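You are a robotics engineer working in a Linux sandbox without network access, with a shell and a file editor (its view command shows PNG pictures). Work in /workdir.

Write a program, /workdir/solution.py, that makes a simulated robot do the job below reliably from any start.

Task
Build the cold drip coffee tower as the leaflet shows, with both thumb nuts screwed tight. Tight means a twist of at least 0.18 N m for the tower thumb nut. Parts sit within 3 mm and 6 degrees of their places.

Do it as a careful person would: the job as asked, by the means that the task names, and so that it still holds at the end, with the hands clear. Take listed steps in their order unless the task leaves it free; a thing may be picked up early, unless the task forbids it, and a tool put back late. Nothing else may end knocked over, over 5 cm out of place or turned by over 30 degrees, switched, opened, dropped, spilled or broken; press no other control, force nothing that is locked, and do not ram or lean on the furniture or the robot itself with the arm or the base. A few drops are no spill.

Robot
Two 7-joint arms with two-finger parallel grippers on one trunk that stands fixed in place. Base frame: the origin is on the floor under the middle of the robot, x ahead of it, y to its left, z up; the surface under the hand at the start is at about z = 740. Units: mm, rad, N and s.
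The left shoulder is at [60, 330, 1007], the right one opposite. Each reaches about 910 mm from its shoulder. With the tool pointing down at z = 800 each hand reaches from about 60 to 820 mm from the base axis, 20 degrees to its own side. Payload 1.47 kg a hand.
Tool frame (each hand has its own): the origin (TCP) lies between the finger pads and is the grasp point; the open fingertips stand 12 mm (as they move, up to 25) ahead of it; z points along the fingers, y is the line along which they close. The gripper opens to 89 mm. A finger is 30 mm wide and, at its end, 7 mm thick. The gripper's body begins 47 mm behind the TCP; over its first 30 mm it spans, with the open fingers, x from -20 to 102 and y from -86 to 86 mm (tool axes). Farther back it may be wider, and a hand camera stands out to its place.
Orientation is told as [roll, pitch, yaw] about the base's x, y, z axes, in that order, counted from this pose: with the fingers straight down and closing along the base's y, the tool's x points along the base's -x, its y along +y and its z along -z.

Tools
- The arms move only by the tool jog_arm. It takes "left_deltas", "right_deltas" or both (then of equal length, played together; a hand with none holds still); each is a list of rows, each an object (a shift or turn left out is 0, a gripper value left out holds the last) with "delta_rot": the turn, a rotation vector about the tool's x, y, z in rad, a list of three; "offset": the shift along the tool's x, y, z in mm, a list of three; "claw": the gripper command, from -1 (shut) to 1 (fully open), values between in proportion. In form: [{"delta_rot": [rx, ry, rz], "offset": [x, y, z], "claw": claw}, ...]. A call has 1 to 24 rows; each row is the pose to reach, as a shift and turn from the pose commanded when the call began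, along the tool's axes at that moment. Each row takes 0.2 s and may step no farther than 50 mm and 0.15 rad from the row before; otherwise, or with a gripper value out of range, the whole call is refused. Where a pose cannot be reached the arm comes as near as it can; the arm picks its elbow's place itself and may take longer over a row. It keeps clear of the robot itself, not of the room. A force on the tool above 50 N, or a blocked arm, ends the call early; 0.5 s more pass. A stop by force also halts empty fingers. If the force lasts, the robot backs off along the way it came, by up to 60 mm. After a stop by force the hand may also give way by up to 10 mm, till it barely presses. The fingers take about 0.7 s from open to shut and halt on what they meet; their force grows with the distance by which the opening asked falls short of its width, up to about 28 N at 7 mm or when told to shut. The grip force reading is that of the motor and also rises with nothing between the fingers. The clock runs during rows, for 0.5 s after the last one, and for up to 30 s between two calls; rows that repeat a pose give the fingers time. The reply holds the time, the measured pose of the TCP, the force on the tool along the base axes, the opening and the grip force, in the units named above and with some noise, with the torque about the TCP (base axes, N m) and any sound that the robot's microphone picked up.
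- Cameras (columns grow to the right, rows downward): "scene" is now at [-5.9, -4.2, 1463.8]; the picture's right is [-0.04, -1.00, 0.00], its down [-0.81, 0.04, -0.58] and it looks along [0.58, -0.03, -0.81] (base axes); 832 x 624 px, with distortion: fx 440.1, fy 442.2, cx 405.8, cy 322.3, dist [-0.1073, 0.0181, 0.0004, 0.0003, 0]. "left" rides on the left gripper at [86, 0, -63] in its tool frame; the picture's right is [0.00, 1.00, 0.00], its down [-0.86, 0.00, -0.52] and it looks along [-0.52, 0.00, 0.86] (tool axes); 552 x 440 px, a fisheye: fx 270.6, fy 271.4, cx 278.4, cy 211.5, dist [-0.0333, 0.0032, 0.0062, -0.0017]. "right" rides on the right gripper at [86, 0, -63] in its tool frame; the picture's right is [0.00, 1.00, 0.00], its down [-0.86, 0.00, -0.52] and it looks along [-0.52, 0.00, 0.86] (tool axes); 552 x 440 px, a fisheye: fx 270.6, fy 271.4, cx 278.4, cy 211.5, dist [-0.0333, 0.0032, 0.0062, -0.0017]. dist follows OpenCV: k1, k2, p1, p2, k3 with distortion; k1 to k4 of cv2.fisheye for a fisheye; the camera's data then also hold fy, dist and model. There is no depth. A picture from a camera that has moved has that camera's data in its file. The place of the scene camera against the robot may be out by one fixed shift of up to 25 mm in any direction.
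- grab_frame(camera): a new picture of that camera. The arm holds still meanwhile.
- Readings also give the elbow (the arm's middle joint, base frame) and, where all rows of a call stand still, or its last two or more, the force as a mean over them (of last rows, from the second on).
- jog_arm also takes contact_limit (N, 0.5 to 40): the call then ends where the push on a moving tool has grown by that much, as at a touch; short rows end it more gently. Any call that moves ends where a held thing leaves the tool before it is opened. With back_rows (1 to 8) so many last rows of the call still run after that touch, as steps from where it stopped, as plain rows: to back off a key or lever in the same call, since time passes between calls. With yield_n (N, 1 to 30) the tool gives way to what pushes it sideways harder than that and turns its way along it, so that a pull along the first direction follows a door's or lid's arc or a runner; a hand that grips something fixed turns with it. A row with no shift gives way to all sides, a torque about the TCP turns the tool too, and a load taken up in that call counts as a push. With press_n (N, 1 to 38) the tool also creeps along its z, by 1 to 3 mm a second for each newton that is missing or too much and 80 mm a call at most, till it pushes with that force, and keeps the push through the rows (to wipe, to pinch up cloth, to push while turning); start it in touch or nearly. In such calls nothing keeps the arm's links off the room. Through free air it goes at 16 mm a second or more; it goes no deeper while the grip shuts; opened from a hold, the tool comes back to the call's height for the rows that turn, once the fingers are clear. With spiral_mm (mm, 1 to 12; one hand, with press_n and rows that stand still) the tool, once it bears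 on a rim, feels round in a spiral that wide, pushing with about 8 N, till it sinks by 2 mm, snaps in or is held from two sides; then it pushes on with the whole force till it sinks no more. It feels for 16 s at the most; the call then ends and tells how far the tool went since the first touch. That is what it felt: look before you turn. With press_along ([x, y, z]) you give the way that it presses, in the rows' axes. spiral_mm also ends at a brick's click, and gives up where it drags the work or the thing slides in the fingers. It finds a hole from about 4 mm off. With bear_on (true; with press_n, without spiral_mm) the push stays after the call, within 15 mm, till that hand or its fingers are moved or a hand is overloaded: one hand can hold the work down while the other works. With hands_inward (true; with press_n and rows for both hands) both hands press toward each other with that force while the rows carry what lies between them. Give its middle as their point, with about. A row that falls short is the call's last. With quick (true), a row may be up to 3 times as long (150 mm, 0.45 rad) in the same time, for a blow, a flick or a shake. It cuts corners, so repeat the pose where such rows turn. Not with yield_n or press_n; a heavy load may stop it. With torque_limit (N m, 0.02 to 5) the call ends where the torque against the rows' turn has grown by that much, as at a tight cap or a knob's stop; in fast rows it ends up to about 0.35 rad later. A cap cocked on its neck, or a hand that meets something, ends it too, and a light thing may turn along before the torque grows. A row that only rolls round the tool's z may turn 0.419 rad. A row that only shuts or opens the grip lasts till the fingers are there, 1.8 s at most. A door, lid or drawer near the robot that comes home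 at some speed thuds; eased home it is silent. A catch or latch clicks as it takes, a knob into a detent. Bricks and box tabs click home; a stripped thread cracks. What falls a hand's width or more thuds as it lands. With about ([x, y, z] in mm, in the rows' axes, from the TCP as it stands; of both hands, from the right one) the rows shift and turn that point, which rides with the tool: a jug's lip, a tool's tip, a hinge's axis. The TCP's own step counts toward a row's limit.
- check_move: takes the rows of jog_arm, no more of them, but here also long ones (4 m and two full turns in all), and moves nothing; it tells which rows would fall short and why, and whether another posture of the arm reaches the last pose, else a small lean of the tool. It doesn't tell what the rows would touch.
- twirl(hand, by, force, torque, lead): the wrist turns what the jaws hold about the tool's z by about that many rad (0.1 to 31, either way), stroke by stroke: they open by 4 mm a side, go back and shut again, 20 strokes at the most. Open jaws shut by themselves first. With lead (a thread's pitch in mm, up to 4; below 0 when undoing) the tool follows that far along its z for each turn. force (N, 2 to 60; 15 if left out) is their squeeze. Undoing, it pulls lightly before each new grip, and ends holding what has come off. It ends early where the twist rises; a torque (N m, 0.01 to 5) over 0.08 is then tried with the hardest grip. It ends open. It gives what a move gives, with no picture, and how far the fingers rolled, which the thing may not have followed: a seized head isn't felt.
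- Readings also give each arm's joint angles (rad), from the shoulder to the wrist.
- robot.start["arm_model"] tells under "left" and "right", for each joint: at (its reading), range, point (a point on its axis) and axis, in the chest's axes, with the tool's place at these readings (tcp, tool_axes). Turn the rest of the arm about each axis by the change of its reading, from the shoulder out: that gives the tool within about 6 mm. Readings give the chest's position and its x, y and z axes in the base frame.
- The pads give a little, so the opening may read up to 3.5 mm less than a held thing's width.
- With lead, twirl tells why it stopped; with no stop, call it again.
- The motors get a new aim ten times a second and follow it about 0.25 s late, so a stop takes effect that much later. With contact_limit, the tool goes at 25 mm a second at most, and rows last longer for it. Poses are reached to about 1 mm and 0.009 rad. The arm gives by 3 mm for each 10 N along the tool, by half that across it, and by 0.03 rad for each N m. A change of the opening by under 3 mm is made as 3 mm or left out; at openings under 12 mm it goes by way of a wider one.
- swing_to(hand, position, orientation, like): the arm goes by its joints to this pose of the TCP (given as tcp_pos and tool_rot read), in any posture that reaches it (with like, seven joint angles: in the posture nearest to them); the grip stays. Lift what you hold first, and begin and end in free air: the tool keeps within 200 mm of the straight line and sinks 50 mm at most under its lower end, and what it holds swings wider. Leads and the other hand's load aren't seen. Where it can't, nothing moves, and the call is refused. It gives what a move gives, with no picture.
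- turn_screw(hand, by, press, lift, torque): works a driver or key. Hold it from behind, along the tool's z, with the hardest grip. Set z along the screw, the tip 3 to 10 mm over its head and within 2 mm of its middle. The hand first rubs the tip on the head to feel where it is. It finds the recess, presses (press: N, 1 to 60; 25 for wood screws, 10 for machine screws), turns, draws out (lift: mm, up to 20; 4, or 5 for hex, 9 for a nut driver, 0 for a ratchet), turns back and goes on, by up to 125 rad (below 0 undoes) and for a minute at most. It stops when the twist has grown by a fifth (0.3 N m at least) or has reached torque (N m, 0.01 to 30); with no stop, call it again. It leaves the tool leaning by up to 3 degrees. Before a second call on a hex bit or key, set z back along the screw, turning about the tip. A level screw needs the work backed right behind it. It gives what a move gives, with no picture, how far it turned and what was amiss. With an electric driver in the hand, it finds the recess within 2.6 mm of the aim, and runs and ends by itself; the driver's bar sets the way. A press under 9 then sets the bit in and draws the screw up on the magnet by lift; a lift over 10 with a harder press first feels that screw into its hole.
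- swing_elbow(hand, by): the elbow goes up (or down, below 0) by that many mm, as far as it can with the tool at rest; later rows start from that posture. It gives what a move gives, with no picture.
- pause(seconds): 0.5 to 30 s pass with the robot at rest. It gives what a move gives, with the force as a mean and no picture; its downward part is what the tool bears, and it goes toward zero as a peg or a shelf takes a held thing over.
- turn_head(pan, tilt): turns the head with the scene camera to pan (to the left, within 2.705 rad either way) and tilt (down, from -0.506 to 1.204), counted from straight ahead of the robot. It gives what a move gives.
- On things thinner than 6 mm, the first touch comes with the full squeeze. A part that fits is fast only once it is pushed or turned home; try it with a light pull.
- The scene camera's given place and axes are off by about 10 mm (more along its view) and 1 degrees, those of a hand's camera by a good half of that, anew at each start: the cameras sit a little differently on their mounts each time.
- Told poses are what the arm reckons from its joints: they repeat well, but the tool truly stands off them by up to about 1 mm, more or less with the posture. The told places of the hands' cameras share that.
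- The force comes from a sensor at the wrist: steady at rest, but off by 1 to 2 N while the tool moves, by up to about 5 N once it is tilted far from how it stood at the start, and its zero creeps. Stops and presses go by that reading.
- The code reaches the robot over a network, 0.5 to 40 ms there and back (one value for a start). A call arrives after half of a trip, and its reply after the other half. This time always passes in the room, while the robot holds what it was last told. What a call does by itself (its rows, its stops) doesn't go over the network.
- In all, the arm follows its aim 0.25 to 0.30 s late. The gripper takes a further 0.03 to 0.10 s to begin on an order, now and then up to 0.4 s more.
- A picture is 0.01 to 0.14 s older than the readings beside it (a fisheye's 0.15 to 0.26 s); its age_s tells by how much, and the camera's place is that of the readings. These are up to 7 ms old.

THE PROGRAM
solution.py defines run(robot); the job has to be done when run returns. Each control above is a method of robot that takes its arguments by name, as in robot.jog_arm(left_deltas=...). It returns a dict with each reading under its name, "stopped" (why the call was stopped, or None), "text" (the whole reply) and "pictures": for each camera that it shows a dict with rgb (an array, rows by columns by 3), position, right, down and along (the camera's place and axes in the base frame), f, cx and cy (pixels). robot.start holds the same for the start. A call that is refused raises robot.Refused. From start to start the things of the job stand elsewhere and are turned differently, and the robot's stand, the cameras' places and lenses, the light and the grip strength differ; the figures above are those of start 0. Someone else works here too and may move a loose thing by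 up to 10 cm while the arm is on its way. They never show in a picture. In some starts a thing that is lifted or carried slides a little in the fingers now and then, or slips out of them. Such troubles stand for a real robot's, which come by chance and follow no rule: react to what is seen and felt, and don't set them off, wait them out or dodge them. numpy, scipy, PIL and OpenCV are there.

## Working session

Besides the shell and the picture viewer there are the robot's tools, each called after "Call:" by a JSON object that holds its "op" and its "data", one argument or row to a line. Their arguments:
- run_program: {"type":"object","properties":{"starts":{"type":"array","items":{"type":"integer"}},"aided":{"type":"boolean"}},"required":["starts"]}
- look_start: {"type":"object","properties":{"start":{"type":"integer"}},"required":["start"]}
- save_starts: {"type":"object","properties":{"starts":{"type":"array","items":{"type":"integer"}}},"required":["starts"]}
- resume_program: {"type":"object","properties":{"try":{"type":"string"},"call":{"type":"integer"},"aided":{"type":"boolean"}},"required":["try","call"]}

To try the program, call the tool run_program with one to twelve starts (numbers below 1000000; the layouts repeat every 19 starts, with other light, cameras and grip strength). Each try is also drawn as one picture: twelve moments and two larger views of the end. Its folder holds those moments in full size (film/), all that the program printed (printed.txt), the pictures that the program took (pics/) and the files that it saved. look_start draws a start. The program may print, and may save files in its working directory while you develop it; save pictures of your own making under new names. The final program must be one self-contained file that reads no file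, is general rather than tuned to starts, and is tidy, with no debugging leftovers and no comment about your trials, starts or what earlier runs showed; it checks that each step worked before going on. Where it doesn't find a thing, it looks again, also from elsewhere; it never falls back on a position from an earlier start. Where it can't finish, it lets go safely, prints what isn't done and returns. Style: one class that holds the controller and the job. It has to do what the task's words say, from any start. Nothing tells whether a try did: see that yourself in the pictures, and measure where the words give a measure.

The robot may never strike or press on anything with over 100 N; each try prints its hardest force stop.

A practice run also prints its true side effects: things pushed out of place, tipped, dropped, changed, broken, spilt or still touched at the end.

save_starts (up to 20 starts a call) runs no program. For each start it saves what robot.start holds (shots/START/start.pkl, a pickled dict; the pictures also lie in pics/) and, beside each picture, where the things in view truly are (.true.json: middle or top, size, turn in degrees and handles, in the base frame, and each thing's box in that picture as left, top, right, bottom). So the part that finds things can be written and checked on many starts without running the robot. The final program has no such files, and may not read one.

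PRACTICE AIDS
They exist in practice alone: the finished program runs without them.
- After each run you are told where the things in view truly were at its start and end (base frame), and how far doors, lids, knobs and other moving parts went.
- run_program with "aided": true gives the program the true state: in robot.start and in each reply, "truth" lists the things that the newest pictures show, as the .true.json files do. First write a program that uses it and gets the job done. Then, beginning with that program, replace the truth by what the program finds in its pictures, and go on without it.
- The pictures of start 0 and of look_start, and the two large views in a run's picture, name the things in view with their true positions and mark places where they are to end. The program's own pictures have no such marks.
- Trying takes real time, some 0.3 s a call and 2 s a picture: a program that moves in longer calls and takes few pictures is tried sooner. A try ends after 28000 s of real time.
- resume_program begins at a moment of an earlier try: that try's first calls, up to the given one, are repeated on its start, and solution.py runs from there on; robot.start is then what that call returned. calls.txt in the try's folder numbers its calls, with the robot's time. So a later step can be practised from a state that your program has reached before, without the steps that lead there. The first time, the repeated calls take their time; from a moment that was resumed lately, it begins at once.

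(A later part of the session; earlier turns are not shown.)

```bash
cd /workdir; cat src/20_camera.py src/30_fit.py
```

```text
    # ------------------------------------------------------------------ cameras

    def view(self, hand, picture, opening):
        """A hand camera's picture with all that is needed to measure in it."""
        told = Rotation.from_matrix([picture["right"], picture["down"], picture["along"]]).as_matrix()
        tool = told.T @ CAMERA_AXES
        fingers = Record(solids=self.gripper(opening)[[0] + list(range(9, 19))], R=tool,
                         p=np.array(picture["position"]) - tool @ CAMERA_PLACE)
        view = Record(hand=hand, opening=opening, rgb=np.asarray(picture["rgb"], np.uint8), told=told, fingers=fingers,
                      told_eye=np.array(picture["position"], float), dist=picture["dist"], colours=None, carried=[],
                      focal=np.array([picture["f"], picture["fy"]]), centre=np.array([picture["cx"], picture["cy"]]))
        view.smooth = cv2.GaussianBlur(view.rgb.astype(np.float32), (0, 0), 0.6)
        view.grain = self.edge_field(cv2.GaussianBlur(np.log(view.smooth + 30) @ CONTRAST, (0, 0), 0.7), 3.0)
        self.aim(view, self.mount[hand])
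        return view

    def aim(self, view, mount):
        """Sets the camera's true place and axes: the told ones, corrected by how it sits on its mount."""
        view.eye = view.told_eye + view.told.T @ mount[3:]
        view.axes = self.turn(mount[:3]) @ view.told

    @staticmethod
    def lens(view, angle):
        k, a = view.dist, angle * angle
        return 1 + a * (k[0] + a * (k[1] + a * (k[2] + a * k[3])))

    def project(self, view, points):
        local = (points - view.eye.astype(points.dtype)) @ view.axes.T.astype(points.dtype)
        radius = np.hypot(local[..., 0], local[..., 1]) + 1e-6
        angle = np.minimum(np.arctan2(radius, local[..., 2]), 1.4)
        return local[..., :2] * (angle * self.lens(view, angle) / radius)[..., None] * view.focal + view.centre

    def rays(self, view, pixels):
        """Unit directions through pixels, in the camera's axes."""
        flat = (pixels - view.centre) / view.focal
        angle = radius = np.linalg.norm(flat, axis=-1, keepdims=True) + 1e-9
        for _ in range(6):
            angle = radius / self.lens(view, angle)
        return np.concatenate([flat * np.sin(angle) / radius, np.cos(angle)], -1)

    @staticmethod
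    def sample(image, pixels):
        """The image's values at pixels given as rows by columns by two; zero outside it."""
        pixels = pixels.astype(np.float32)
        if image.ndim == 2 or image.shape[2] <= 4:
            return cv2.remap(image, pixels, None, cv2.INTER_LINEAR)
        return np.dstack([cv2.remap(image[..., i:i + 4], pixels, None, cv2.INTER_LINEAR) for i in range(0, image.shape[2], 4)])

    @staticmethod
    def in_picture(view, pixels):
        size = np.array(view.rgb.shape[1::-1])
        return (pixels > 5).all(-1) & (pixels < size - 6).all(-1) & (np.linalg.norm(pixels - size / 2, axis=-1) < 0.485 * size[0])

    def free_pixels(self, view):
        """One where the picture shows the room, zero where it shows the hand or nothing."""
        rows, columns = view.rgb.shape[:2]
        pixels = np.stack(np.meshgrid(np.arange(1.5, columns, 4), np.arange(1.5, rows, 4)), -1)
        far = view.eye + 400 * self.rays(view, pixels).reshape(-1, 3) @ view.axes
        free = self.in_picture(view, pixels) & ~self.hidden(view.eye, far, [view.fingers], 4.0).reshape(pixels.shape[:2])
        return cv2.resize(free.astype(np.float32), (columns, rows), interpolation=cv2.INTER_NEAREST)

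    @staticmethod
    def edge_field(image, faint):
        """Edge direction as a doubled angle's cosine and sine, fading to zero on edges weaker than faint."""
        gx, gy = (cv2.Sobel(image, cv2.CV_32F, *order, scale=1 / 8) for order in ((1, 0), (0, 1)))
        xx, yy, xy = (gx * gx).sum(2), (gy * gy).sum(2), (gx * gy).sum(2)
        return np.dstack([xx - yy, 2 * xy]) / (xx + yy + faint ** 2)[..., None]

    def colours(self, view):
        """For each pixel the chance of each named colour, and a last channel for the pixel being usable."""
        if view.colours is None:
            log = np.log(view.smooth + 8)
            tone = np.dstack([log[..., 0] - log[..., 1], log[..., 1] - log[..., 2], log[..., 1]])
            free = self.free_pixels(view)
            x, y = np.meshgrid(np.arange(320, 760, 4.0), np.arange(-560, 460, 4.0))
            pixels = self.project(view, np.dstack([x, y, np.full_like(x, self.table)]))
            top = self.sample(tone, pixels)[self.sample(free, pixels) > 0.99]
            warm = top[(top[:, 0] > 0.03) & (top[:, 0] < 0.3) & (top[:, 1] > 0.13) & (top[:, 1] < 0.6)]
            tone -= np.median(warm if len(warm) > 100 else tone[free > 0], axis=0)
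            chances = np.zeros(tone.shape[:2] + (len(COLOURS),), np.float32)
            for i, stretches in enumerate(COLOURS.values()):
                for start, end, spread in np.float32(stretches):
                    span, offset = (end - start) / spread, (tone - start) / spread
                    offset -= np.clip(offset @ span / (span @ span), 0, 1)[..., None] * span
                    weight = 1 / (spread.prod() * (1 + np.linalg.norm(span) / 2.5))
                    chances[..., i] += weight * (1 + (offset ** 2).sum(2) / 8) ** -5.5
            chances *= (free / (chances.sum(2) + 0.3))[..., None]
            view.colours = np.dstack([chances, free])
        return view.colours

    def normals(self, view, points, tangents):
        """The pixels of edge points and the unit normals of the edge there."""
        pixels = self.project(view, points)
        along = self.project(view, points + 0.1 * tangents) - pixels
        return pixels, along[:, ::-1] * [1, -1] / (np.linalg.norm(along, axis=1, keepdims=True) + 1e-9)

    def find_edges(self, image, pixels, normals, reach):
        """How far along its normal each pixel has an edge, and how much that edge is to be trusted."""
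        steps = np.arange(-reach - 1, reach + 1.01, 0.5)
        line = pixels[:, None] + steps[:, None] * normals[:, None]
        beside = (normals[:, ::-1] * [1, -1])[:, None]
        profile = sum(self.sample(image, line + s * beside) for s in (-1, 0, 1)) / 3
        slope = np.linalg.norm(profile[:, 2:] - profile[:, :-2], axis=2)
        before, here, after, steps = slope[:, :-2], slope[:, 1:-1], slope[:, 2:], steps[2:-2]
        merit = ((here >= before) & (here > after)) * here / (here + 12) * np.exp(-0.5 * (steps / reach) ** 2)
        pick = np.arange(len(pixels)), merit.argmax(1)
        before, here, after = before[pick], here[pick], after[pick]
        offset = steps[pick[1]] + np.clip(0.25 * (before - after) / np.minimum(before - 2 * here + after, -1e-6), -0.25, 0.25)
        return offset, (merit[pick] > 0) * here ** 2 / (here ** 2 + 6.0 ** 2)

    def calibrate(self, hand, views):
        """Finds how a camera sits on its mount from features that its views share and from the open fingertips."""
        sift, found = cv2.SIFT_create(1500, contrastThreshold=0.015), []
        for view in views:
            rows, columns = np.indices(view.rgb.shape[:2])
            mask = self.in_picture(view, np.dstack([columns, rows])) & ((rows < 225) | ((rows < 330) & (abs(columns - view.centre[0]) < 75)))
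            keys, marks = sift.detectAndCompute(cv2.cvtColor(view.rgb, cv2.COLOR_RGB2GRAY), mask.astype(np.uint8))
            found.append((self.rays(view, np.array([key.pt for key in keys]) - 0.25), marks))
        pairs = [(i, j, found[i][0][a.queryIdx], found[j][0][a.trainIdx])
                 for i, j in itertools.combinations(range(len(views)), 2)
                 for a, b in cv2.BFMatcher().knnMatch(found[i][1], found[j][1], k=2) if a.distance < 0.75 * b.distance]
        first, second, ray_a, ray_b = map(np.array, zip(*pairs))
        told_eyes, told = np.array([v.told_eye for v in views]), np.array([v.told for v in views])

        def mismatch(mount):
            eyes, axes = told_eyes + mount[3:] @ told, self.turn(mount[:3]) @ told
            a, b = (ray_a[:, None] @ axes[first])[:, 0], (ray_b[:, None] @ axes[second])[:, 0]
            between = eyes[second] - eyes[first]
            scale = np.sqrt((np.cross(a, between) ** 2 + np.cross(b, between) ** 2).sum(1))
            return np.r_[(np.cross(a, b) * between).sum(1) / scale * views[0].focal[0], mount[:3] / 0.03, mount[3:] / 15]

        def solve(errors, mount, scale):
            return least_squares(errors, mount, loss="cauchy", f_scale=scale, x_scale=[0.003] * 3 + [1] * 3).x

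        mount = np.zeros(6)
        for scale in (4, 1.5, 0.5):
            mount = solve(mismatch, mount, scale)

        view = views[0]
        still = np.median([v.smooth for v in views], axis=0)
        points, tangents = self.fingertip_edges(view.opening)
        points, tangents = points @ view.fingers.R.T + view.fingers.p, tangents @ view.fingers.R.T
        for reach in (9, 4, 2):
            self.aim(view, mount)
            pixels, normals = self.normals(view, points, tangents)
            offset, trust = self.find_edges(still, pixels, normals, reach)

            def with_fingers(trial):
                self.aim(view, trial)
                miss = trust * (((self.project(view, points) - pixels) * normals).sum(1) - offset)
                return np.r_[mismatch(trial), np.tile(miss / (reach / 2), 12)]

            mount = solve(with_fingers, mount, 0.5)
        self.mount[hand] = mount
        for view in views:
            self.aim(view, mount)
        eyes, axes = np.array([v.eye for v in views]), np.array([v.axes for v in views])
        a, b, between = (ray_a[:, None] @ axes[first])[:, 0], (ray_b[:, None] @ axes[second])[:, 0], eyes[second] - eyes[first]
        across = np.cross(a, b)
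        depth = (np.cross(between, b) * across).sum(1) / ((across ** 2).sum(1) + 1e-9)
        self.features = np.vstack([self.features, (eyes[first] + a * depth[:, None])[np.abs(mismatch(mount)[:-6]) < 1.5]])

    @classmethod
    def fingertip_edges(cls, opening):
        """Points and tangents, in the tool frame, along the outer edge and the end of each finger."""
        tip, gap = cls.fingertip(opening), opening / 2
        edges = []
        for s in (-1, 1):
            edges += [((15, s * (gap + 7.6), tip - z), (0, 0, 1)) for z in np.linspace(2, 8, 7)]
            edges += [((15, s * (gap + y), tip - 1.8), (0, 1, 0)) for y in np.linspace(3, 6, 7)]
        return np.array(edges).transpose(1, 0, 2)

    # ------------------------------------------------------------------ measuring things

    def seen_edges(self, view, things, others, step):
        """Those outline points of things that the picture should show, with their pixels and normals."""
        points, tangents = map(np.vstack, zip(*[self.outline(thing, view.eye, step) for thing in things]))
        others = list(others) + [body for body in view.carried if body.of not in things]
        keep = self.in_picture(view, self.project(view, points))
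        keep[keep] = ~self.hidden(view.eye, points[keep], [view.fingers], 1.0)
        keep[keep] = ~self.hidden(view.eye, points[keep], list(others) + (things if len(things) > 1 else []), -0.3)
        return (points[keep], *self.normals(view, points[keep], tangents[keep]))

    def best_views(self, thing, views, count):
        """The views that show a thing largest and nearest their middle."""
        def worth(view):
            local = view.axes @ (self.middle(thing) - view.eye)
            pixel = self.project(view, self.middle(thing)[None])
            clear = self.in_picture(view, pixel)[0] and not self.hidden(view.eye, self.middle(thing)[None], [view.fingers], 0.0)[0]
            return clear * (0.5 + local[2] / np.linalg.norm(local)) / np.linalg.norm(local)
        return [view for view in sorted(views, key=worth, reverse=True)[:count] if worth(view) > 0]

    def alignment(self, view, pixels, normals):
        """From one where the picture's edges at rows of pixels have these normals, to minus one where they run across."""
        x, y = normals.T
        return (self.sample(view.grain, pixels) * np.c_[x * x - y * y, 2 * x * y]).sum(2)

    def support(self, things, views, others=()):
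        """How well edges in the pictures follow the outlines of things, from zero to one, and on how many points."""
        agreement = []
        for view in views:
            points, pixels, normals = self.seen_edges(view, things, others, 4.0)
            if len(points):
                offset, trust = self.find_edges(view.smooth, pixels, normals, 2)
                agreement.append(trust * np.exp(-offset ** 2 / 0.8) * (1 + self.alignment(view, pixels[None], normals)[0]) / 2)
        count = sum(map(len, agreement))
        return (np.concatenate(agreement).mean() if count else 0.0), count

    def fit(self, things, views, spread, reaches, others=(), frame=np.eye(3)):
        """Moves things as one body until their outlines lie on edges of the pictures.

        spread: how far they are likely to be off, as a turn and a shift along the axes of frame.
        reaches: how many pixels away edges are looked for in each round.
        """
        total, stiffness = np.zeros(6), np.diag(1 / np.square(spread))
        for reach in reaches:
            pivot, slopes, offsets, trusts = self.middle(things[0]), [], [], []
            for view in views:
                points, pixels, normals = self.seen_edges(view, things, others, 3.0 if reach < 3 else 5.0)
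                if len(points):
                    offset, trust = self.find_edges(view.smooth, pixels, normals, reach)
                    push = np.stack([((self.project(view, points + 0.1 * axis) - pixels) * normals).sum(1) / 0.1 for axis in frame.T], 1)
                    slopes.append(np.c_[np.cross((points - pivot) @ frame, push), push])
                    offsets.append(offset)
                    trusts.append(trust)
            if not slopes:
                return
            slopes, offsets, trusts, step = np.vstack(slopes), np.concatenate(offsets), np.concatenate(trusts), np.zeros(6)
            for scale in np.array([1.0, 0.5, 0.3, 0.3]) * reach:
                weighted = slopes.T * trusts / (1 + ((offsets - slopes @ step) / scale) ** 2) / scale ** 2 / 4
                step = np.linalg.solve(weighted @ slopes + stiffness, weighted @ offsets - stiffness @ total)
            total += step
            turn = self.turn(frame @ step[:3])
            for thing in things:
                thing.p, thing.R = turn @ (thing.p - pivot) + pivot + frame @ step[3:], turn @ thing.R
```

```bash
cd /workdir; cat src/35_find.py
```

```text
    # ------------------------------------------------------------------ finding things

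    def colour_volume(self, views):
        """For each voxel over the table, the share of the views that show each colour there."""
        x, y = np.meshgrid(*[np.arange(a, b, VOXEL, dtype=np.float32) for a, b in zip(*AREA)], indexing="ij")
        layers = []
        for z in self.table + VOXEL * (np.arange(LAYERS) + 0.5):
            grid = np.dstack([x, y, np.full_like(x, z)])
            total = sum(self.sample(self.colours(view), self.project(view, grid)) for view in views)
            layers.append(total[..., :-1] / np.maximum(total[..., -1:], min(2.5, len(views))))
        return np.ascontiguousarray(np.moveaxis(np.stack(layers, 2), 3, 0))

    def rest_pose(self, kind, tilt, yaw):
        """A thing of that kind lying at that tilt on the plane z = 0, with its middle over the origin."""
        thing = self.thing(kind, np.zeros(3), self.turn(UP * yaw) @ self.turn([0, np.radians(tilt), 0]))
        thing.p -= np.r_[self.middle(thing)[:2], self.lowest(thing)]
        return thing

    def lowest(self, thing):
        centre, axes, half, is_round = self.gather([thing])
        up = np.abs(axes[:, 2])
        sideways = np.where(is_round, np.hypot(up[:, 0], up[:, 1]) * half[:, 0], (up[:, :2] * half[:, :2]).sum(1))
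        return (centre[:, 2] - sideways - up[:, 2] * half[:, 2]).min()

    def stencil(self, kind, tilt, yaw):
        """Voxels, counted from the spot that it rests on, inside a thing and in a shell around it."""
        if (kind, tilt, yaw) not in self.stencils:
            voxels = np.mgrid[-14:15, -14:15, 0:LAYERS].reshape(3, -1).T
            gap = self.distance((voxels + [0, 0, 0.5]) * VOXEL, [self.rest_pose(kind, tilt, yaw)])
            order = np.random.default_rng(0).permutation
            self.stencils[kind, tilt, yaw] = order(voxels[gap < -0.5])[:160], order(voxels[(gap > 3) & (gap < 9)])[:240]
        return self.stencils[kind, tilt, yaw]

    def floor(self, spots, but=None):
        """Height of what a part would stand on at these spots: the table, or a flat thing that lies on it."""
        height = np.full(len(spots), self.table)
        for thing in self.things:
            *_, length, width, half_height, is_round = thing.solids[0]
            if not is_round and thing is not but and thing not in self.tower[1:]:
                local = (spots[:, :2] - thing.p[:2]) @ thing.R[:2, :2]
                height[(np.abs(local) < [length, width]).all(1)] = self.table + 2 * half_height
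        return height

    def edge_scores(self, thing, shifts, views):
        """How well the edges of the views follow a thing's outline when it is moved by each of the shifts."""
        total, count = np.zeros(len(shifts)), 30
        for view in views:
            points, pixels, normals = self.seen_edges(view, [thing], [], 7.0)
            if len(points):
                total += self.alignment(view, self.project(view, np.float32(points + shifts[:, None])), normals).sum(1)
                count += len(points)
        return total / count

    def round_guesses(self, kind, tilts, views, volume, lift=0.0):
        """Poses at which a round part matches a patch of its colour and the edges around it."""
        shape, guesses = SHAPES[kind], []
        volume = np.pad(volume[COLOUR_INDEX[shape.colour]], ((14, 14), (14, 14), (0, 6)))
        stride, flat = np.array(volume.strides) // volume.itemsize, volume.ravel()
        patches, count = ndimage.label(ndimage.uniform_filter(volume, 3).max(2)[14:-14, 14:-14] > 0.3)
        for cells in (np.argwhere(patches == i + 1) for i in range(count)):
            spots = AREA[0] + cells * VOXEL
            cells, spots = cells[self.over_table(spots, 0)], spots[self.over_table(spots, 0)]
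            spots = np.c_[spots, np.maximum(self.floor(spots), self.table + lift)]
            first = (cells + 14) @ stride[:2] + np.round((spots[:, 2] - self.table) / VOXEL).astype(int)
            for tilt in tilts if len(cells) > 4 else ():
                yaws = np.arange(0, np.pi if kind in REVERSIBLE else 2 * np.pi, np.pi / 18) if tilt % 180 else [0.0]
                scores = np.zeros((len(yaws), len(cells)))
                for yaw, score in zip(yaws, scores):
                    inside, shell = (flat[first[:, None] + voxels @ stride].mean(1) for voxels in self.stencil(kind, tilt, yaw))
                    likely = (inside > 0.3) & (inside > shell + 0.05)
                    if likely.any():
                        thing = self.rest_pose(kind, tilt, yaw)
                        thing.p += spots[likely].mean(0)
                        shifts = spots[likely] - spots[likely].mean(0)
                        score[likely] = (inside - shell)[likely] / 2 + self.edge_scores(thing, shifts, self.best_views(thing, views, 7))
                for _ in range(shape.count):
                    i, j = np.unravel_index(scores.argmax(), scores.shape)
                    if scores[i, j] > 0.3:
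                        guesses.append(self.rest_pose(kind, tilt, yaws[i]))
                        guesses[-1].p += spots[j]
                        guesses[-1].score = scores[i, j]
                        scores[:, np.linalg.norm(spots - spots[j], axis=1) < 20] = 0
        return sorted(guesses, key=lambda thing: -thing.score)[:2 * shape.count + len(tilts)]

    def flat_guesses(self, kind, views):
        """Poses at which the top face of an oblong thing matches edges and colour at its height."""
        shape = SHAPES[kind]
        length, width, half_height = shape.solids[0, 3:6]
        x, y = np.meshgrid(*[np.arange(a, b, 2, dtype=np.float32) for a, b in zip(*AREA)])
        grid = np.dstack([x, y, np.full_like(x, self.table + 2 * half_height)])
        total = np.zeros(x.shape + (4,), np.float32)
        for view in views:
            pixels = self.project(view, grid)
            colour, free = self.sample(self.colours(view)[..., [COLOUR_INDEX[shape.colour], -1]], pixels).transpose(2, 0, 1)
            edges = self.edge_field(cv2.GaussianBlur(self.sample(view.smooth, pixels), (0, 0), 0.8), 4.0)
            total += np.dstack([edges * free[..., None], colour, free])
        field = total[..., :3] / np.maximum(total[..., 3:], min(2.5, len(views)))
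        u, v = np.meshgrid(*[np.arange(-124, 125, 2.0)] * 2)
        yaws, scores = np.arange(0, np.pi, np.pi / 60), []
        for yaw in yaws:
            along, across = np.abs(u * np.cos(yaw) + v * np.sin(yaw)) - length, np.abs(v * np.cos(yaw) - u * np.sin(yaw)) - width
            ends, sides = (np.abs(along) < 1.5) & (across < -2), (np.abs(across) < 1.5) & (along < -2)
            rim, face = ends / ends.sum() * 0.3 - sides / sides.sum() * 0.7, np.maximum(along, across) < 0
            kernels = rim * np.cos(2 * yaw), rim * np.sin(2 * yaw), 0.5 * face / face.sum()
            scores.append(sum(cv2.filter2D(field[..., i], -1, kernels[i], borderType=cv2.BORDER_CONSTANT) for i in range(3)))
        best, scores, guesses = np.argmax(scores, 0), np.max(scores, 0), []
        for _ in range(shape.count + 3):
            i = np.unravel_index(scores.argmax(), scores.shape)
            guesses.append(self.thing(kind, [x[i], y[i], self.table], self.turn(UP * yaws[best[i]])))
            scores[np.hypot(x - x[i], y - y[i]) < 25] = -1
        return guesses

    def measure(self, thing, views, shift, reaches):
        """Fits a loose thing to the views, free to move as it can on its support. Gives its edges' support."""
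        others = [other for other in self.things if other is not thing]
        views = self.best_views(thing, views, 7)
        tipped = np.hypot(*thing.R[:2, 2]) > 0.1
        frame = self.turn(UP * np.arctan2(thing.R[1, 2], thing.R[0, 2]))
        turn = 0.03 * shift if tipped or not thing.solids[0, 6] else 1e-4
        self.fit([thing], views, [1e-4, 0.015 * shift if tipped else 1e-4, turn, shift, shift, 0.15 * shift], reaches, others, frame)
        return self.support([thing], views, others)[0]

    def overlaps(self, thing):
        """Whether a thing and a known one would reach well into each other."""
        def inside(a, b):
            points = self.skin(a.solids, 8.0) @ a.R.T + a.p
            return (self.distance(np.vstack([points, (points + self.middle(a)) / 2]), [b], 10.0) < -2.5).mean() > 0.08
        near = [other for other in self.things if other is not thing and np.linalg.norm(other.p - thing.p) < 200]
        return any(inside(thing, other) or inside(other, thing) for other in near)

    def find(self, views):
        """Adds to the known things those that are missing and that the views show."""
        def adopt(guesses, least):
            for thing in guesses:
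                thing.score = self.measure(thing, views, 4.0, (4, 3, 2)) + 0.03 * (thing.R[2, 2] > 0.99)
            for thing in sorted(guesses, key=lambda thing: -thing.score):
                if self.missing(thing.kind) and not self.overlaps(thing) and self.measure(thing, views, 2.0, (2, 1.5)) > least:
                    self.things.append(thing)

        volume = self.colour_volume(views)
        if self.top is None:
            patches = ndimage.label(ndimage.binary_opening(volume[COLOUR_INDEX["table"], :, :, 0] > 0.5, iterations=3))[0]
            cells = np.argwhere(patches == np.bincount(patches[patches > 0]).argmax())
            self.top = ConvexHull(AREA[0] + cells * VOXEL).equations
        rounds = [kind for kind in SHAPES if SHAPES[kind].solids[0, 6]]
        adopt([thing for kind in SHAPES if kind not in rounds and self.missing(kind)
               for thing in self.flat_guesses(kind, views)], 0.38)
        adopt([thing for kind in rounds if self.missing(kind) for thing in self.round_guesses(kind, [0], views, volume)], 0.45)
        adopt([thing for kind in rounds if self.missing(kind)
               for thing in self.round_guesses(kind, (0,) + SHAPES[kind].rests, views, volume)], 0.3)
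        adopt([thing for kind in rounds if self.missing(kind) for lift in (11, 22)
               for thing in self.round_guesses(kind, [0], views, volume, lift)], 0.38)

    def map_clutter(self, views):
        """Maps what else stands on the table: the space around its foot that no clear sight line passes through."""
        voxels = np.float32(CLUTTER_LOW + self.table * UP + CLUTTER_STEP * np.moveaxis(np.mgrid[:60, :168, :28], 0, -1))
        sights = np.zeros(voxels.shape[:3])
        for view in views:
            clear = (self.colours(view)[..., COLOUR_INDEX["table"]] > 0.4).astype(np.uint8)
            for thing in self.things:
                for solid in thing.solids + [0, 0, 0, 4, 4, 4, 0]:
                    pixels = self.project(view, self.skin(solid[None], 20.0) @ thing.R.T + thing.p)
                    cv2.fillConvexPoly(clear, cv2.convexHull(np.int32(pixels)), 1)
            clear = cv2.morphologyEx(clear, cv2.MORPH_OPEN, np.ones((7, 7))) * self.colours(view)[..., -1]
            sights += self.sample(clear, self.project(view, voxels.reshape(len(voxels), -1, 3))).reshape(sights.shape)
        solid = sights < 0.8
        feet = solid[..., :2].all(2) & self.over_table(voxels[:, :, 0].reshape(-1, 3), 25).reshape(solid.shape[:2])
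        solid &= (ndimage.distance_transform_edt(~ndimage.binary_opening(feet, np.ones((3, 3)))) * CLUTTER_STEP < 90)[..., None]
        solid &= ~self.before_leaflet(voxels)
        solid = np.pad(ndimage.binary_opening(solid, np.ones((2, 2, 2))), ((0, 0), (0, 0), (0, 8)))
        if solid.any():
            self.clutter = (ndimage.distance_transform_edt(~solid) - 0.5) * CLUTTER_STEP

    def before_leaflet(self, points):
        """Which points lie in front of the leaflet: the plane that holds most of the features above the table."""
        marks = self.features[(np.abs(self.features - [750, 0, self.table + 170]) < [300, 700, 150]).all(1)]
        on_plane = np.zeros(len(marks), bool)
        for a, b, c in marks[np.random.default_rng(0).integers(len(marks), size=(300, 3))] if len(marks) else ():
            trial = np.cross(b - a, c - a)
            if abs(trial[0]) > 0.6 * np.linalg.norm(trial):
                trial /= -np.sign(trial[0]) * np.linalg.norm(trial)
                if (np.abs((marks - a) @ trial) < 4).sum() > on_plane.sum():
                    on_plane, origin, normal = np.abs((marks - a) @ trial) < 4, a, trial
        if on_plane.sum() < 60:
            return np.zeros(points.shape[:-1], bool)
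        return ((points - origin) @ normal > 4) & (np.abs(points[..., 1] - np.median(marks[on_plane, 1])) < 340)

    def over_table(self, spots, margin):
        """Which spots lie that far inside the edges of the table."""
        return (spots[:, :2] @ self.top[:, :2].T + self.top[:, 2]).max(1) < -margin

    def known(self, kind):
        return [thing for thing in self.things if thing.kind == kind]

    def loose(self, kind=None):
        """The things, or those of one kind, that are not part of the tower."""
        return [thing for thing in self.things if thing not in self.tower and kind in (None, thing.kind)]

    def missing(self, kind):
        return SHAPES[kind].count - len(self.known(kind))
```

```bash
cd /workdir; cat src/40_arm.py
```

```text
    # ------------------------------------------------------------------ poses and joints

    @staticmethod
    def axes(poses):
        """Tool axes of poses. The camera looks toward yaw, and a positive tilt leans the fingers that way too."""
        return Rotation.from_euler("ZXY", np.asarray(poses)[..., [3, 5, 4]] * [1, 1, -1]).as_matrix() @ TOOL_DOWN

    def bearing(self, hand, points):
        offset = points[..., :2] - self.arms[hand].points[0, :2]
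        return np.arctan2(offset[..., 1], offset[..., 0])

    def pose_of(self, hand, p, R):
        """Poses from places and axes, with the yaw counted so that turning between two of them avoids the wrist's stop."""
        yaw, roll, pitch = Rotation.from_matrix(R @ TOOL_DOWN).as_euler("ZXY").T
        yaw = self.bearing(hand, p) + (yaw - self.bearing(hand, p)) % (2 * np.pi)
        return np.concatenate([p, np.stack([yaw, -pitch, roll], -1)], -1)

    def pose(self, hand):
        """The measured pose of a hand."""
        R = Rotation.from_euler("xyz", self.reading[hand + "_tool_rot"]).as_matrix() @ TOOL_DOWN
        return self.pose_of(hand, np.array(self.reading[hand + "_tcp_pos"], float), R)

    def sided(self, hand, pose):
        """A pose given for the left hand and above the table, for this hand."""
        x, y, z, yaw, tilt, roll = pose
        return np.array([x, y * SIDE[hand], self.table + z, np.pi + (yaw - np.pi) * SIDE[hand], tilt, roll])

    @staticmethod
    def raised(poses, by):
        return poses + np.multiply.outer(by, [0, 0, 1, 0, 0, 0])

    @staticmethod
    def between(path, step, angle):
        """Poses along straight lines through the poses of a path, without its first."""
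        poses = []
        for a, b in zip(path, path[1:]):
            count = max(1, int(np.ceil(max(np.linalg.norm((b - a)[:3]) / step, np.linalg.norm((b - a)[3:]) / angle))))
            poses += [a + (b - a) * (i + 1) / count for i in range(count)]
        return np.array(poses)

    @staticmethod
    def arm_model(model, chest):
        axes = np.array(model["axis"], float)
        return Record(at=np.array(model["at"]), limits=np.array(model["range"]).T, points=np.add(model["point"], chest),
                      axes=axes / np.linalg.norm(axes, axis=1, keepdims=True), tcp=np.add(model["tcp"], chest),
                      R=Rotation.from_matrix(np.transpose(model["tool_axes"])).as_matrix())

    def forward(self, hand, joints):
        """For rows of joint angles the tool's place and axes, and the places and axes of the joints."""
        arm, points, axes = self.arms[hand], [], []
        R, shift = np.tile(np.eye(3), (len(joints), 1, 1)), np.zeros((len(joints), 3))
        for point, axis, angles in zip(arm.points, arm.axes, (joints - arm.at).T):
            points.append(R @ point + shift)
            axes.append(R @ axis)
            R = R @ self.turn(np.outer(angles, axis))
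            shift = points[-1] - R @ point
        return R @ arm.tcp + shift, R @ arm.R, np.stack(points, 1), np.stack(axes, 1)

    def inverse(self, hand, poses):
        """Joint angles for poses, with the elbow up, and whether they reach these poses."""
        arm, wanted = self.arms[hand], self.axes(poses)
        joints = np.tile([0, 0.3, 0, 1.7, 0, 1.1, 0], (len(poses), 1))
        joints[:, 0] = self.bearing(hand, poses) * arm.axes[0, 2]
        for i in range(32):
            p, R, points, axes = self.forward(hand, joints)
            error = np.c_[(poses[:, :3] - p) / 300, Rotation.from_matrix(wanted @ R.transpose(0, 2, 1)).as_rotvec()]
            jacobian = np.concatenate([np.cross(axes, p[:, None] - points) / 300, axes], 2)
            drift = -joints * [0, 0, 0.5, 0, 0.1, 0, 0] * (i < 24)
            rest = error - (drift[:, None] @ jacobian)[:, 0]
            step = drift + (jacobian @ np.linalg.solve(jacobian.transpose(0, 2, 1) @ jacobian + 1e-3 * np.eye(6), rest[..., None]))[..., 0]
            joints += step * 0.4 / np.maximum(np.abs(step).max(1, keepdims=True), 0.4)
            joints[:, 6] = (joints[:, 6] + np.pi) % (2 * np.pi) - np.pi
            joints[:, :6] = np.clip(joints[:, :6], arm.limits[0, :6] + 0.08, arm.limits[1, :6] - 0.08)
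        return joints, np.linalg.norm(error, axis=1) < 0.003

    def strain(self, hand, poses, bodies):
        """How awkward poses are for an arm; infinite where it can't take them or its links come near the bodies."""
        joints, reached = self.inverse(hand, poses)
        points = self.forward(hand, joints)[2]
        elbow, wrist, flange = points[:, 3], points[:, 5], poses[:, :3] - 200 * self.axes(poses)[:, :, 2]
        links = np.stack([elbow + (wrist - elbow) * share for share in (0.4, 0.6, 0.8, 1)] + [(wrist + flange) / 2], 1)
        stretch = np.linalg.norm(wrist - self.arms[hand].points[1], axis=1)
        fine = reached & (np.abs(joints[:, 6]) < 2.9) & (self.gap(links, bodies, 80.0).min(1) > 62) & (stretch < LONGEST_STRETCH)
        strain = (np.maximum(np.abs(joints[:, 6]) - 1.5, 0) ** 2 / 2 + np.maximum(0.4 - np.abs(joints[:, 5]), 0) * 2
                  + np.abs(joints[:, 4]) * 0.3 + np.abs(joints[:, 2]) + np.maximum(stretch - LONGEST_STRETCH + 20, 0) / 25)
        return np.where(fine, strain, np.inf)

    # ------------------------------------------------------------------ room to move

    def gap(self, points, bodies, beyond):
        """Distance of points from the bodies, the table, the clutter and the walls that may stand beside the table."""
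        gap = np.minimum(self.distance(points, bodies, beyond), points[..., 2] - self.table)
        if self.top is not None:
            for edge in self.top[np.abs(self.top[:, 1]) > 0.95]:
                gap = np.minimum(gap, 95 - points[..., :2] @ edge[:2] - edge[2])
        if self.clutter is not None:
            index = (points - CLUTTER_LOW - self.table * UP).reshape(-1, 3).T / CLUTTER_STEP
            gap = np.minimum(gap, ndimage.map_coordinates(self.clutter, index, order=1, mode="nearest").reshape(gap.shape) - 3)
        return gap

    def room(self, poses, opening, bodies, load=None):
        """For each pose the room to spare around the fingertips and the load, the fingers, and the rest of the hand."""
        opening = round(opening)
        if opening not in self.skins:
            solids = self.gripper(opening)
            self.skins[opening] = np.vstack([self.skin(solids[:9], 9.0), self.skin(solids[9:], 6.0)])
        points = self.skins[opening]
        zone = np.digitize(self.fingertip(opening) - points[:, 2], [11, 48])
        if load is not None:
            carried = self.skin(load.thing.solids, 9.0) @ load.R.T + load.p
            points, zone = np.vstack([points, carried]), np.r_[zone, np.zeros(len(carried))]
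        gap = self.gap(points @ self.axes(poses).transpose(0, 2, 1) + poses[:, None, :3], bodies, 20.0)
        return np.stack([gap[:, zone == i].min(1) - margin for i, margin in enumerate((1.2, 3.0, 4.0))], 1)

    def obstacles(self, hand, but=None):
        """The known things and the other hand, as it stands when parked."""
        park = self.sided(self.other(hand), PARK)
        parked = Record(solids=np.array([box(-70, 120, -95, 95, -420, 20)]), p=park[:3], R=self.axes(park))
        return [thing for thing in self.things if thing is not but] + [parked]

    @staticmethod
    def other(hand):
        return "right" if hand == "left" else "left"

    def route(self, hand, start, end, opening, bodies, load=None):
        """The lowest free way between two poses as the list of its corners, without the start; or None."""
        def lifted(pose, height, pull):
            bearing = self.bearing(hand, pose)
            return np.r_[pose[:2] - pull * np.array([np.cos(bearing), np.sin(bearing)]), max(height, pose[2]), pose[3:]]

        heights = [0] + [h for h in self.table + np.arange(130, 411, 35) if h > min(start[2], end[2])]
        for pulls, height in itertools.product(((0, 0), (0, 70), (70, 0), (70, 70), (150, 150)), heights):
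            path = [start, lifted(start, height, pulls[0]), lifted(end, height, pulls[1]), end]
            across = np.vstack([path[1], self.between(path[1:3], 20, 0.14)])
            if (self.room(across, opening, bodies, load).min() > 12
                    and self.room(self.between(path[:2], 15, 1), opening, bodies, load).min() > -1
                    and self.room(self.between(path[2:], 15, 1), opening, bodies, load).min() > -1
                    and np.isfinite(self.strain(hand, self.between(path, 40, 0.3)[1:], bodies)).all()):
                return [b for a, b in zip(path, path[1:]) if np.abs(a - b).max() > 1e-6] or [end]
        return None

    # ------------------------------------------------------------------ moving

    def rows(self, origin, poses):
        R = self.axes(origin)
        turns = Rotation.from_matrix(R.T @ self.axes(poses)).as_rotvec()
        return [{"offset": offset.tolist(), "delta_rot": turn.tolist()} for offset, turn in zip((poses[:, :3] - origin[:3]) @ R, turns)]

    def can_follow(self, hand, path):
        """Asks the robot whether the arm would get through the corners of a path from where it is."""
        start = self.pose(hand)
        try:
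            reply = self.robot.check_move(**{hand + "_deltas": self.rows(start, self.between([start] + path, 1000, 1.0))})
        except self.robot.Refused:
            return False
        return "would fall short" not in reply["text"]

    def note(self, reply):
        """Takes a reply's readings over, and moves what is held along with the tool."""
        self.reading = reply
        if self.load is not None:
            pose = self.pose(self.load.hand)
            self.load.thing.p, self.load.thing.R = pose[:3] + self.axes(pose) @ self.load.p, self.axes(pose) @ self.load.R

    def width(self, hand):
        return self.reading[hand + "_grip_width"]

    def go(self, hand, path, step=40.0, touch=None):
        """Moves a hand through the corners of a path. With touch it stops at that force, and tells whether it did."""
        origin, poses = self.pose(hand), []
        for leg in zip([origin] + path, path):
            leg = np.array(leg)
            leg[0, 3] += 2 * np.pi * np.trunc((leg[1, 3] - leg[0, 3]) / 6.1)
            poses += list(self.between(leg, step, 0.13)) + [leg[1]]
        for chunk in np.array_split(poses, -(-len(poses) // 24)):
            self.note(self.robot.jog_arm(**{hand + "_deltas": self.rows(origin, chunk)}, **({"contact_limit": touch} if touch else {})))
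            if self.load is not None and not self.holds():
                raise Trouble(f"the {self.load.thing.kind} slipped out of the fingers")
            if self.reading["stopped"]:
                if touch:
                    return True
                raise Trouble(f"a move was stopped: {self.reading['stopped']}")
            origin, reached = chunk[-1], self.pose(hand)
            if np.linalg.norm((reached - origin)[:3]) > 10 or Rotation.from_matrix(self.axes(reached).T @ self.axes(origin)).magnitude() > 0.08:
                raise Trouble(f"the {hand} arm fell short of a pose")
        return False

    def lift(self, hand, by, step=25.0, touch=None):
        return self.go(hand, [self.raised(self.pose(hand), by)], step, touch)

    def set_fingers(self, hand, opening):
        row = {"claw": min(2 * opening / FULLY_OPEN - 1, 1.0)}
        self.note(self.robot.jog_arm(**{hand + "_deltas": [row, row]}))

    def holds(self):
        """Whether the fingers still stand at the width of their load."""
        return -4.0 < self.width(self.load.hand) - 2 * SHAPES[self.load.thing.kind].band[0] < 2.5

    def way(self, hand, end):
        """The corners of a free way on which a hand can take its load to a pose."""
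        path = self.route(hand, self.pose(hand), end, self.width(hand), self.obstacles(hand, self.load and self.load.thing), self.load)
        if path is None:
            raise Trouble(f"there is no free way for the {hand} hand")
        return path

    def swing(self, hand, pose):
        """Takes an arm to a pose in free air by its joints, into the posture that the planning assumes."""
        angles = Rotation.from_matrix(self.axes(pose) @ TOOL_DOWN).as_euler("xyz")
        joints = self.inverse(hand, pose[None])[0][0]
        self.note(self.robot.swing_to(hand=hand, position=pose[:3].tolist(), orientation=angles.tolist(), like=joints.tolist()))

    def park(self, hand):
        park = self.sided(hand, PARK)
        if np.abs(self.pose(hand) - park).max() > 3:
            self.go(hand, self.way(hand, park))
            self.swing(hand, park)

    def look(self, hand):
        return self.view(hand, self.robot.grab_frame(camera=hand)["pictures"][hand], self.width(hand))
```

```bash
cd /workdir; cat src/50_plan.py
```

```text
    # ------------------------------------------------------------------ planning

    def grasps(self, kind):
        """Ways to hold a part: its place and axes in the tool frame, and how much worse than the best that way is."""
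        radius, z0, z1 = SHAPES[kind].band
        tip, grasps = self.fingertip(2 * radius), []
        shifts = (0,) if SHAPES[kind].solids[0, 6] else (0, 15, -15, 30, -30, 50, -50, 70, -70)
        for tilt in np.radians((0, 12, -12, 24, -24, 35, -35, 45, -45, 55, -55)):
            R = self.axes([0, 0, 0, 0, tilt, 0]).T
            for across in (10, 4, -3, -6) if tilt else (0,):
                lowest = z0 + 2.2 + (15 - across) * abs(np.sin(tilt))
                for height, shift in itertools.product({max(lowest, z1 - 20), max(lowest, z1 - 38)}, shifts):
                    touching = min(z1 - height, (15 + across) / (abs(np.sin(tilt)) + 1e-6))
                    if touching > 2.5:
                        penalty = 4 * abs(tilt) + 0.5 * (tilt < 0) + 10 / touching + 0.03 * (abs(shift) + abs(across) + z1 - height)
                        p = np.array([across * np.sign(tilt), 0, tip]) - R @ [shift, 0, height]
                        grasps.append(Record(p=p, R=R, tilt=tilt, penalty=penalty))
        return sorted(grasps, key=lambda grasp: grasp.penalty)

    def spins(self, thing):
        """The turns about its own axis at which a thing can be taken."""
        if not thing.solids[0, 6]:
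            return np.array([0, np.pi])
        if abs(thing.R[2, 2]) < 0.98:
            return np.add.outer([0, np.pi], [0, -0.1, 0.1, -0.25, 0.25, -0.45, 0.45]).ravel()
        return np.arange(0, 2 * np.pi, np.pi / 16)

    def holding(self, hand, grasp, thing, spins):
        """Poses of the tool that hold a thing with this grasp, at each of the spins."""
        R = thing.R @ self.turn(np.outer(spins, UP)) @ grasp.R.T
        return self.pose_of(hand, thing.p - R @ grasp.p, R)

    def rate(self, hand, poses, rise, checks):
        """What it costs to come down that far onto poses; infinite where the arm or the hand has no room.

        checks: pairs of an opening and the bodies that the hand has to clear with it.
        """
        wrists = poses[:, :3] - 270 * self.axes(poses)[:, :, 2]
        fine = np.linalg.norm(wrists - self.arms[hand].points[1], axis=1) < LONGEST_STRETCH + 110
        cost, spare = np.zeros(len(poses)), np.full((len(poses), 3), np.inf)
        for i, (height, (opening, bodies)) in enumerate(itertools.product(np.arange(0, rise, 13.0), checks)):
            if fine.any():
                spare[fine] = np.minimum(spare[fine], self.room(self.raised(poses[fine], height), opening, bodies))
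                fine &= spare.min(1) > 0
            if fine.any() and i == 0:
                cost[fine] = self.strain(hand, np.vstack([poses[fine], self.raised(poses[fine], rise)]), bodies).reshape(2, -1).max(0)
                fine &= np.isfinite(cost)
        return np.where(fine, cost + 0.12 * np.maximum(8 - spare, 0).sum(1), np.inf)

    def stances(self, part):
        """A part's pose, and the same turned end over end if it then fits as well."""
        stances = [self.thing(part.kind, part.p, part.R)]
        if part.kind in REVERSIBLE and part.R[2, 2] < 0.5:
            stances.append(self.thing(part.kind, 2 * self.middle(part) - part.p, part.R * [-1, 1, -1]))
        return stances

    def plan(self, parts, seat):
        """The best way to take one of the parts to a seat with one grasp, or None."""
        width, queue, order = 2 * SHAPES[seat.kind].band[0], [], itertools.count()
        rise = seat.entry - seat.p[2] + GAP

        def expand(hand, grasp):
            bodies = self.obstacles(hand, parts[0] if len(parts) == 1 else None)
            places = self.holding(hand, grasp, seat, self.spins(seat))
            placing = self.rate(hand, places, rise, [(width, bodies), (width + RELEASE, bodies + [seat])])
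            for part in parts if np.isfinite(placing).any() else ():
                bodies, spins = self.obstacles(hand, part), self.spins(part)
                for stance, (extra, opening) in itertools.product(self.stances(part), ((0, width + 18), (1, width + 9))):
                    picks = self.holding(hand, grasp, stance, spins)
                    picking = self.rate(hand, picks, HOVER, [(width, bodies), (opening, bodies + [part])])
                    cost = (picking + 0.3 * np.abs(picks[:, 5]))[:, None] + placing + 0.1 * np.abs(picks[:, 3, None] - places[:, 3])
                    for _ in range(3):
                        i, j = np.unravel_index(cost.argmin(), cost.shape)
                        if np.isfinite(cost[i, j]):
                            heapq.heappush(queue, (grasp.penalty + extra + cost[i, j] - (part.p[2] > self.table + 5), next(order), Record(
                                hand=hand, grasp=grasp, part=part, stance=stance, spin=spins[i], opening=opening,
                                pick=picks[i], place=places[j], rise=rise)))
                        cost[(np.abs(picks[:, 3, None] - picks[i, 3]) < 0.5) & (np.abs(places[:, 3] - places[j, 3]) < 0.5)] = np.inf

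        for grasp, hand in itertools.product(self.grasps(seat.kind), SIDE):
            if not (seat.kind == "nut" and seat.holder and grasp.tilt):
                heapq.heappush(queue, (grasp.penalty + 1.5, next(order), (hand, grasp)))
        tests = 0
        while queue and tests < 25:
            entry = heapq.heappop(queue)[2]
            if isinstance(entry, tuple):
                expand(*entry)
            elif self.workable(entry):
                return entry
            else:
                tests += 1
        return None

    def workable(self, plan):
        """Whether there are free ways to a plan's part and on to its seat, and the arm gets along them."""
        hand, hover = plan.hand, self.raised(plan.pick, HOVER)
        load = Record(thing=plan.part, p=plan.grasp.p, R=plan.grasp.R)
        there = self.route(hand, self.pose(hand), hover, self.width(hand), self.obstacles(hand))
        on = there and self.route(hand, hover, self.raised(plan.place, plan.rise), 2 * SHAPES[plan.part.kind].band[0],
                                  self.obstacles(hand, plan.part), load)
        return bool(on) and self.can_follow(hand, there + [plan.pick, hover] + on + [plan.place])

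    def seat(self, kind, foot, along):
        """A part's place in the tower, with the thing that takes it and the height at which it enters."""
        base = self.tower[0]
        holder = base if kind in ON_RODS else [thing for thing in self.tower if thing.kind not in ("post", "nut")][-1]
        seat = self.thing(kind, holder.p + holder.R @ [along, 0, 0], base.R)
        seat.p[2] = self.table + foot + THREAD_LENGTH * (kind == "nut")
        seat.holder, seat.foot, seat.along = holder, foot, along
        seat.entry = self.table + ROD_TOP if kind in ON_RODS else seat.p[2] + SHAPES[kind].plug
        return seat

    def free_spots(self, part, keep_off=()):
        """Places on the table at which a part can be set down, roomy ones near it and near the middle first."""
        is_round = part.solids[0, 6]
        bodies = [thing for thing in self.things if thing is not part] + list(keep_off)
        tower = Record(solids=np.array([box(-120, 120, -75, 75, 0, 50)]), p=self.tower[0].p, R=self.tower[0].R)
        grid = np.array(list(itertools.product(range(280, 661, 20), range(-560, 561, 20), [0] if is_round else np.arange(6) * np.pi / 6)))
        reach = np.multiply.outer([0] if is_round else [-65, -30, 0, 30, 65], np.c_[np.cos(grid[:, 2]), np.sin(grid[:, 2])])
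        points = np.pad(grid[:, :2] + reach, ((0, 0), (0, 0), (0, 1)), constant_values=self.table + 8)
        room = self.distance(points, bodies + [tower], 110.0).min(0) - SHAPES[part.kind].band[0]
        room = np.minimum(room, 2 * self.gap(points + 60 * UP, [], 60.0).min(0) - 50)
        room[~self.over_table(points.reshape(-1, 3), 60).reshape(points.shape[:2]).all(0)] = 0
        cost = 0.3 * np.linalg.norm(grid[:, :2] - [440, 0.4 * part.p[1]], axis=1) - 3 * np.minimum(room, 55)
        cost[room < 22] = np.inf
        for _ in range(12):
            x, y, yaw = best = grid[cost.argmin()]
            if np.isfinite(cost.min()):
                spot = self.thing(part.kind, [x, y, self.table], self.turn(UP * yaw))
                spot.holder, spot.entry = None, self.table + HOVER - GAP
                yield spot
            cost[np.linalg.norm((grid - best) * [1, 1, 100], axis=1) < 70] = np.inf

    def riders(self, plate):
        """The loose things that stand on a plate."""
        return [thing for thing in self.things if thing is not plate and thing in self.loose() and self.lowest(thing) > self.table + 4
                and self.distance(self.skin(thing.solids, 6.0) @ thing.R.T + thing.p, [plate]).min() < 4]

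    def shifted(self, things, place, yaw):
        """Copies of things, moved along with the base to that place and yaw."""
        base = self.tower[0]
        turn = self.turn(UP * yaw) @ base.R.T
        return [self.thing(thing.kind, turn @ (thing.p - base.p) + np.r_[place[:2], base.p[2]], turn @ thing.R) for thing in things]

    def in_reach(self, base, margin=0.0):
        """Whether an upright tool gets onto both rods of a base, as it has to for the nuts."""
        rods = base.p + np.outer([-ROD_X, ROD_X], base.R[:, 0])
        reach = np.min([np.linalg.norm(rods[:, :2] - arm.points[0, :2], axis=1) for arm in self.arms.values()], 0)
        return reach.max() < NUT_REACH - margin

    def pulls(self):
        """Ways to bring the base within reach by one of its rods, short and unhindered ones first.

        The base may keep its yaw or swing in behind the rod like a trailer, so both need room.
        """
        base, pulls = self.tower[0], []
        yaw, outline = self.yaw(base), self.skin(base.solids[:1], 10.0)
        for along, angle in itertools.product((-ROD_X, ROD_X), np.radians(np.arange(-90, 91, 15))):
            direction, swept = self.turn(UP * (yaw + angle))[:, 0] * np.sign(along), []
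            for length in range(20, 301, 20):
                for turn in (0, angle - 2 * np.arctan(np.tan(angle / 2) * np.exp(-length / TRAIL))):
                    place = base.p + along * base.R[:, 0] + length * direction - along * self.turn(UP * (yaw + turn))[:, 0]
                    swept += self.shifted([base], place, yaw + turn)
                if all(self.in_reach(end, 12.0) for end in swept[-2:]):
                    points = np.vstack([outline @ body.R.T + body.p for body in swept])
                    blockers = [thing for thing in self.loose() if self.distance(points, [thing], 15.0).min() < 8]
                    if (self.over_table(points, 10).all() and self.gap(points + 25 * UP, [], 20.0).min() > 8
                            and all(SHAPES[thing.kind].band for thing in blockers)):
                        cost = length + 100 * abs(turn) + sum(250 + 200 * (thing.kind in ("nozzle", "plate")) for thing in blockers)
                        pulls.append(Record(cost=cost, along=along, shift=length * direction, swept=swept, blockers=blockers))
                    break
        return sorted(pulls, key=lambda pull: pull.cost)

    def plan_pull(self, pull):
        """The hand and the pose with which to take the rod for a pull, or None."""
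        rod, options = self.seat("post", SLAB, pull.along), []
        rise, spins = rod.entry - rod.p[2] - 20, self.spins(rod)
        for hand, grasp in itertools.product(SIDE, [grasp for grasp in self.grasps("post") if grasp.tilt > 0.55][:6]):
            poses = self.holding(hand, grasp, rod, spins)
            others = [body for body in self.obstacles(hand) if all(body is not thing for thing in self.tower + pull.blockers)]
            cost = grasp.penalty + self.rate(hand, poses, rise, [(38, others + self.tower)])
            for end in pull.swept[-2:]:
                cost += self.rate(hand, poses + np.r_[pull.shift, 0, 0, 0], rise, [(38, others + self.shifted(self.tower, end.p, self.yaw(end)))]) / 2
            for share in np.linspace(0, 1, len(pull.swept) // 2 + 1):
                cost[self.room(poses + np.r_[share * pull.shift, 0, 0, 0], 38, others).min(1) < 0] = np.inf
            options.append(Record(cost=cost.min(), hand=hand, pose=poses[cost.argmin()], rise=rise))
        best = min(options, key=lambda option: option.cost)
        return best if np.isfinite(best.cost) else None
```

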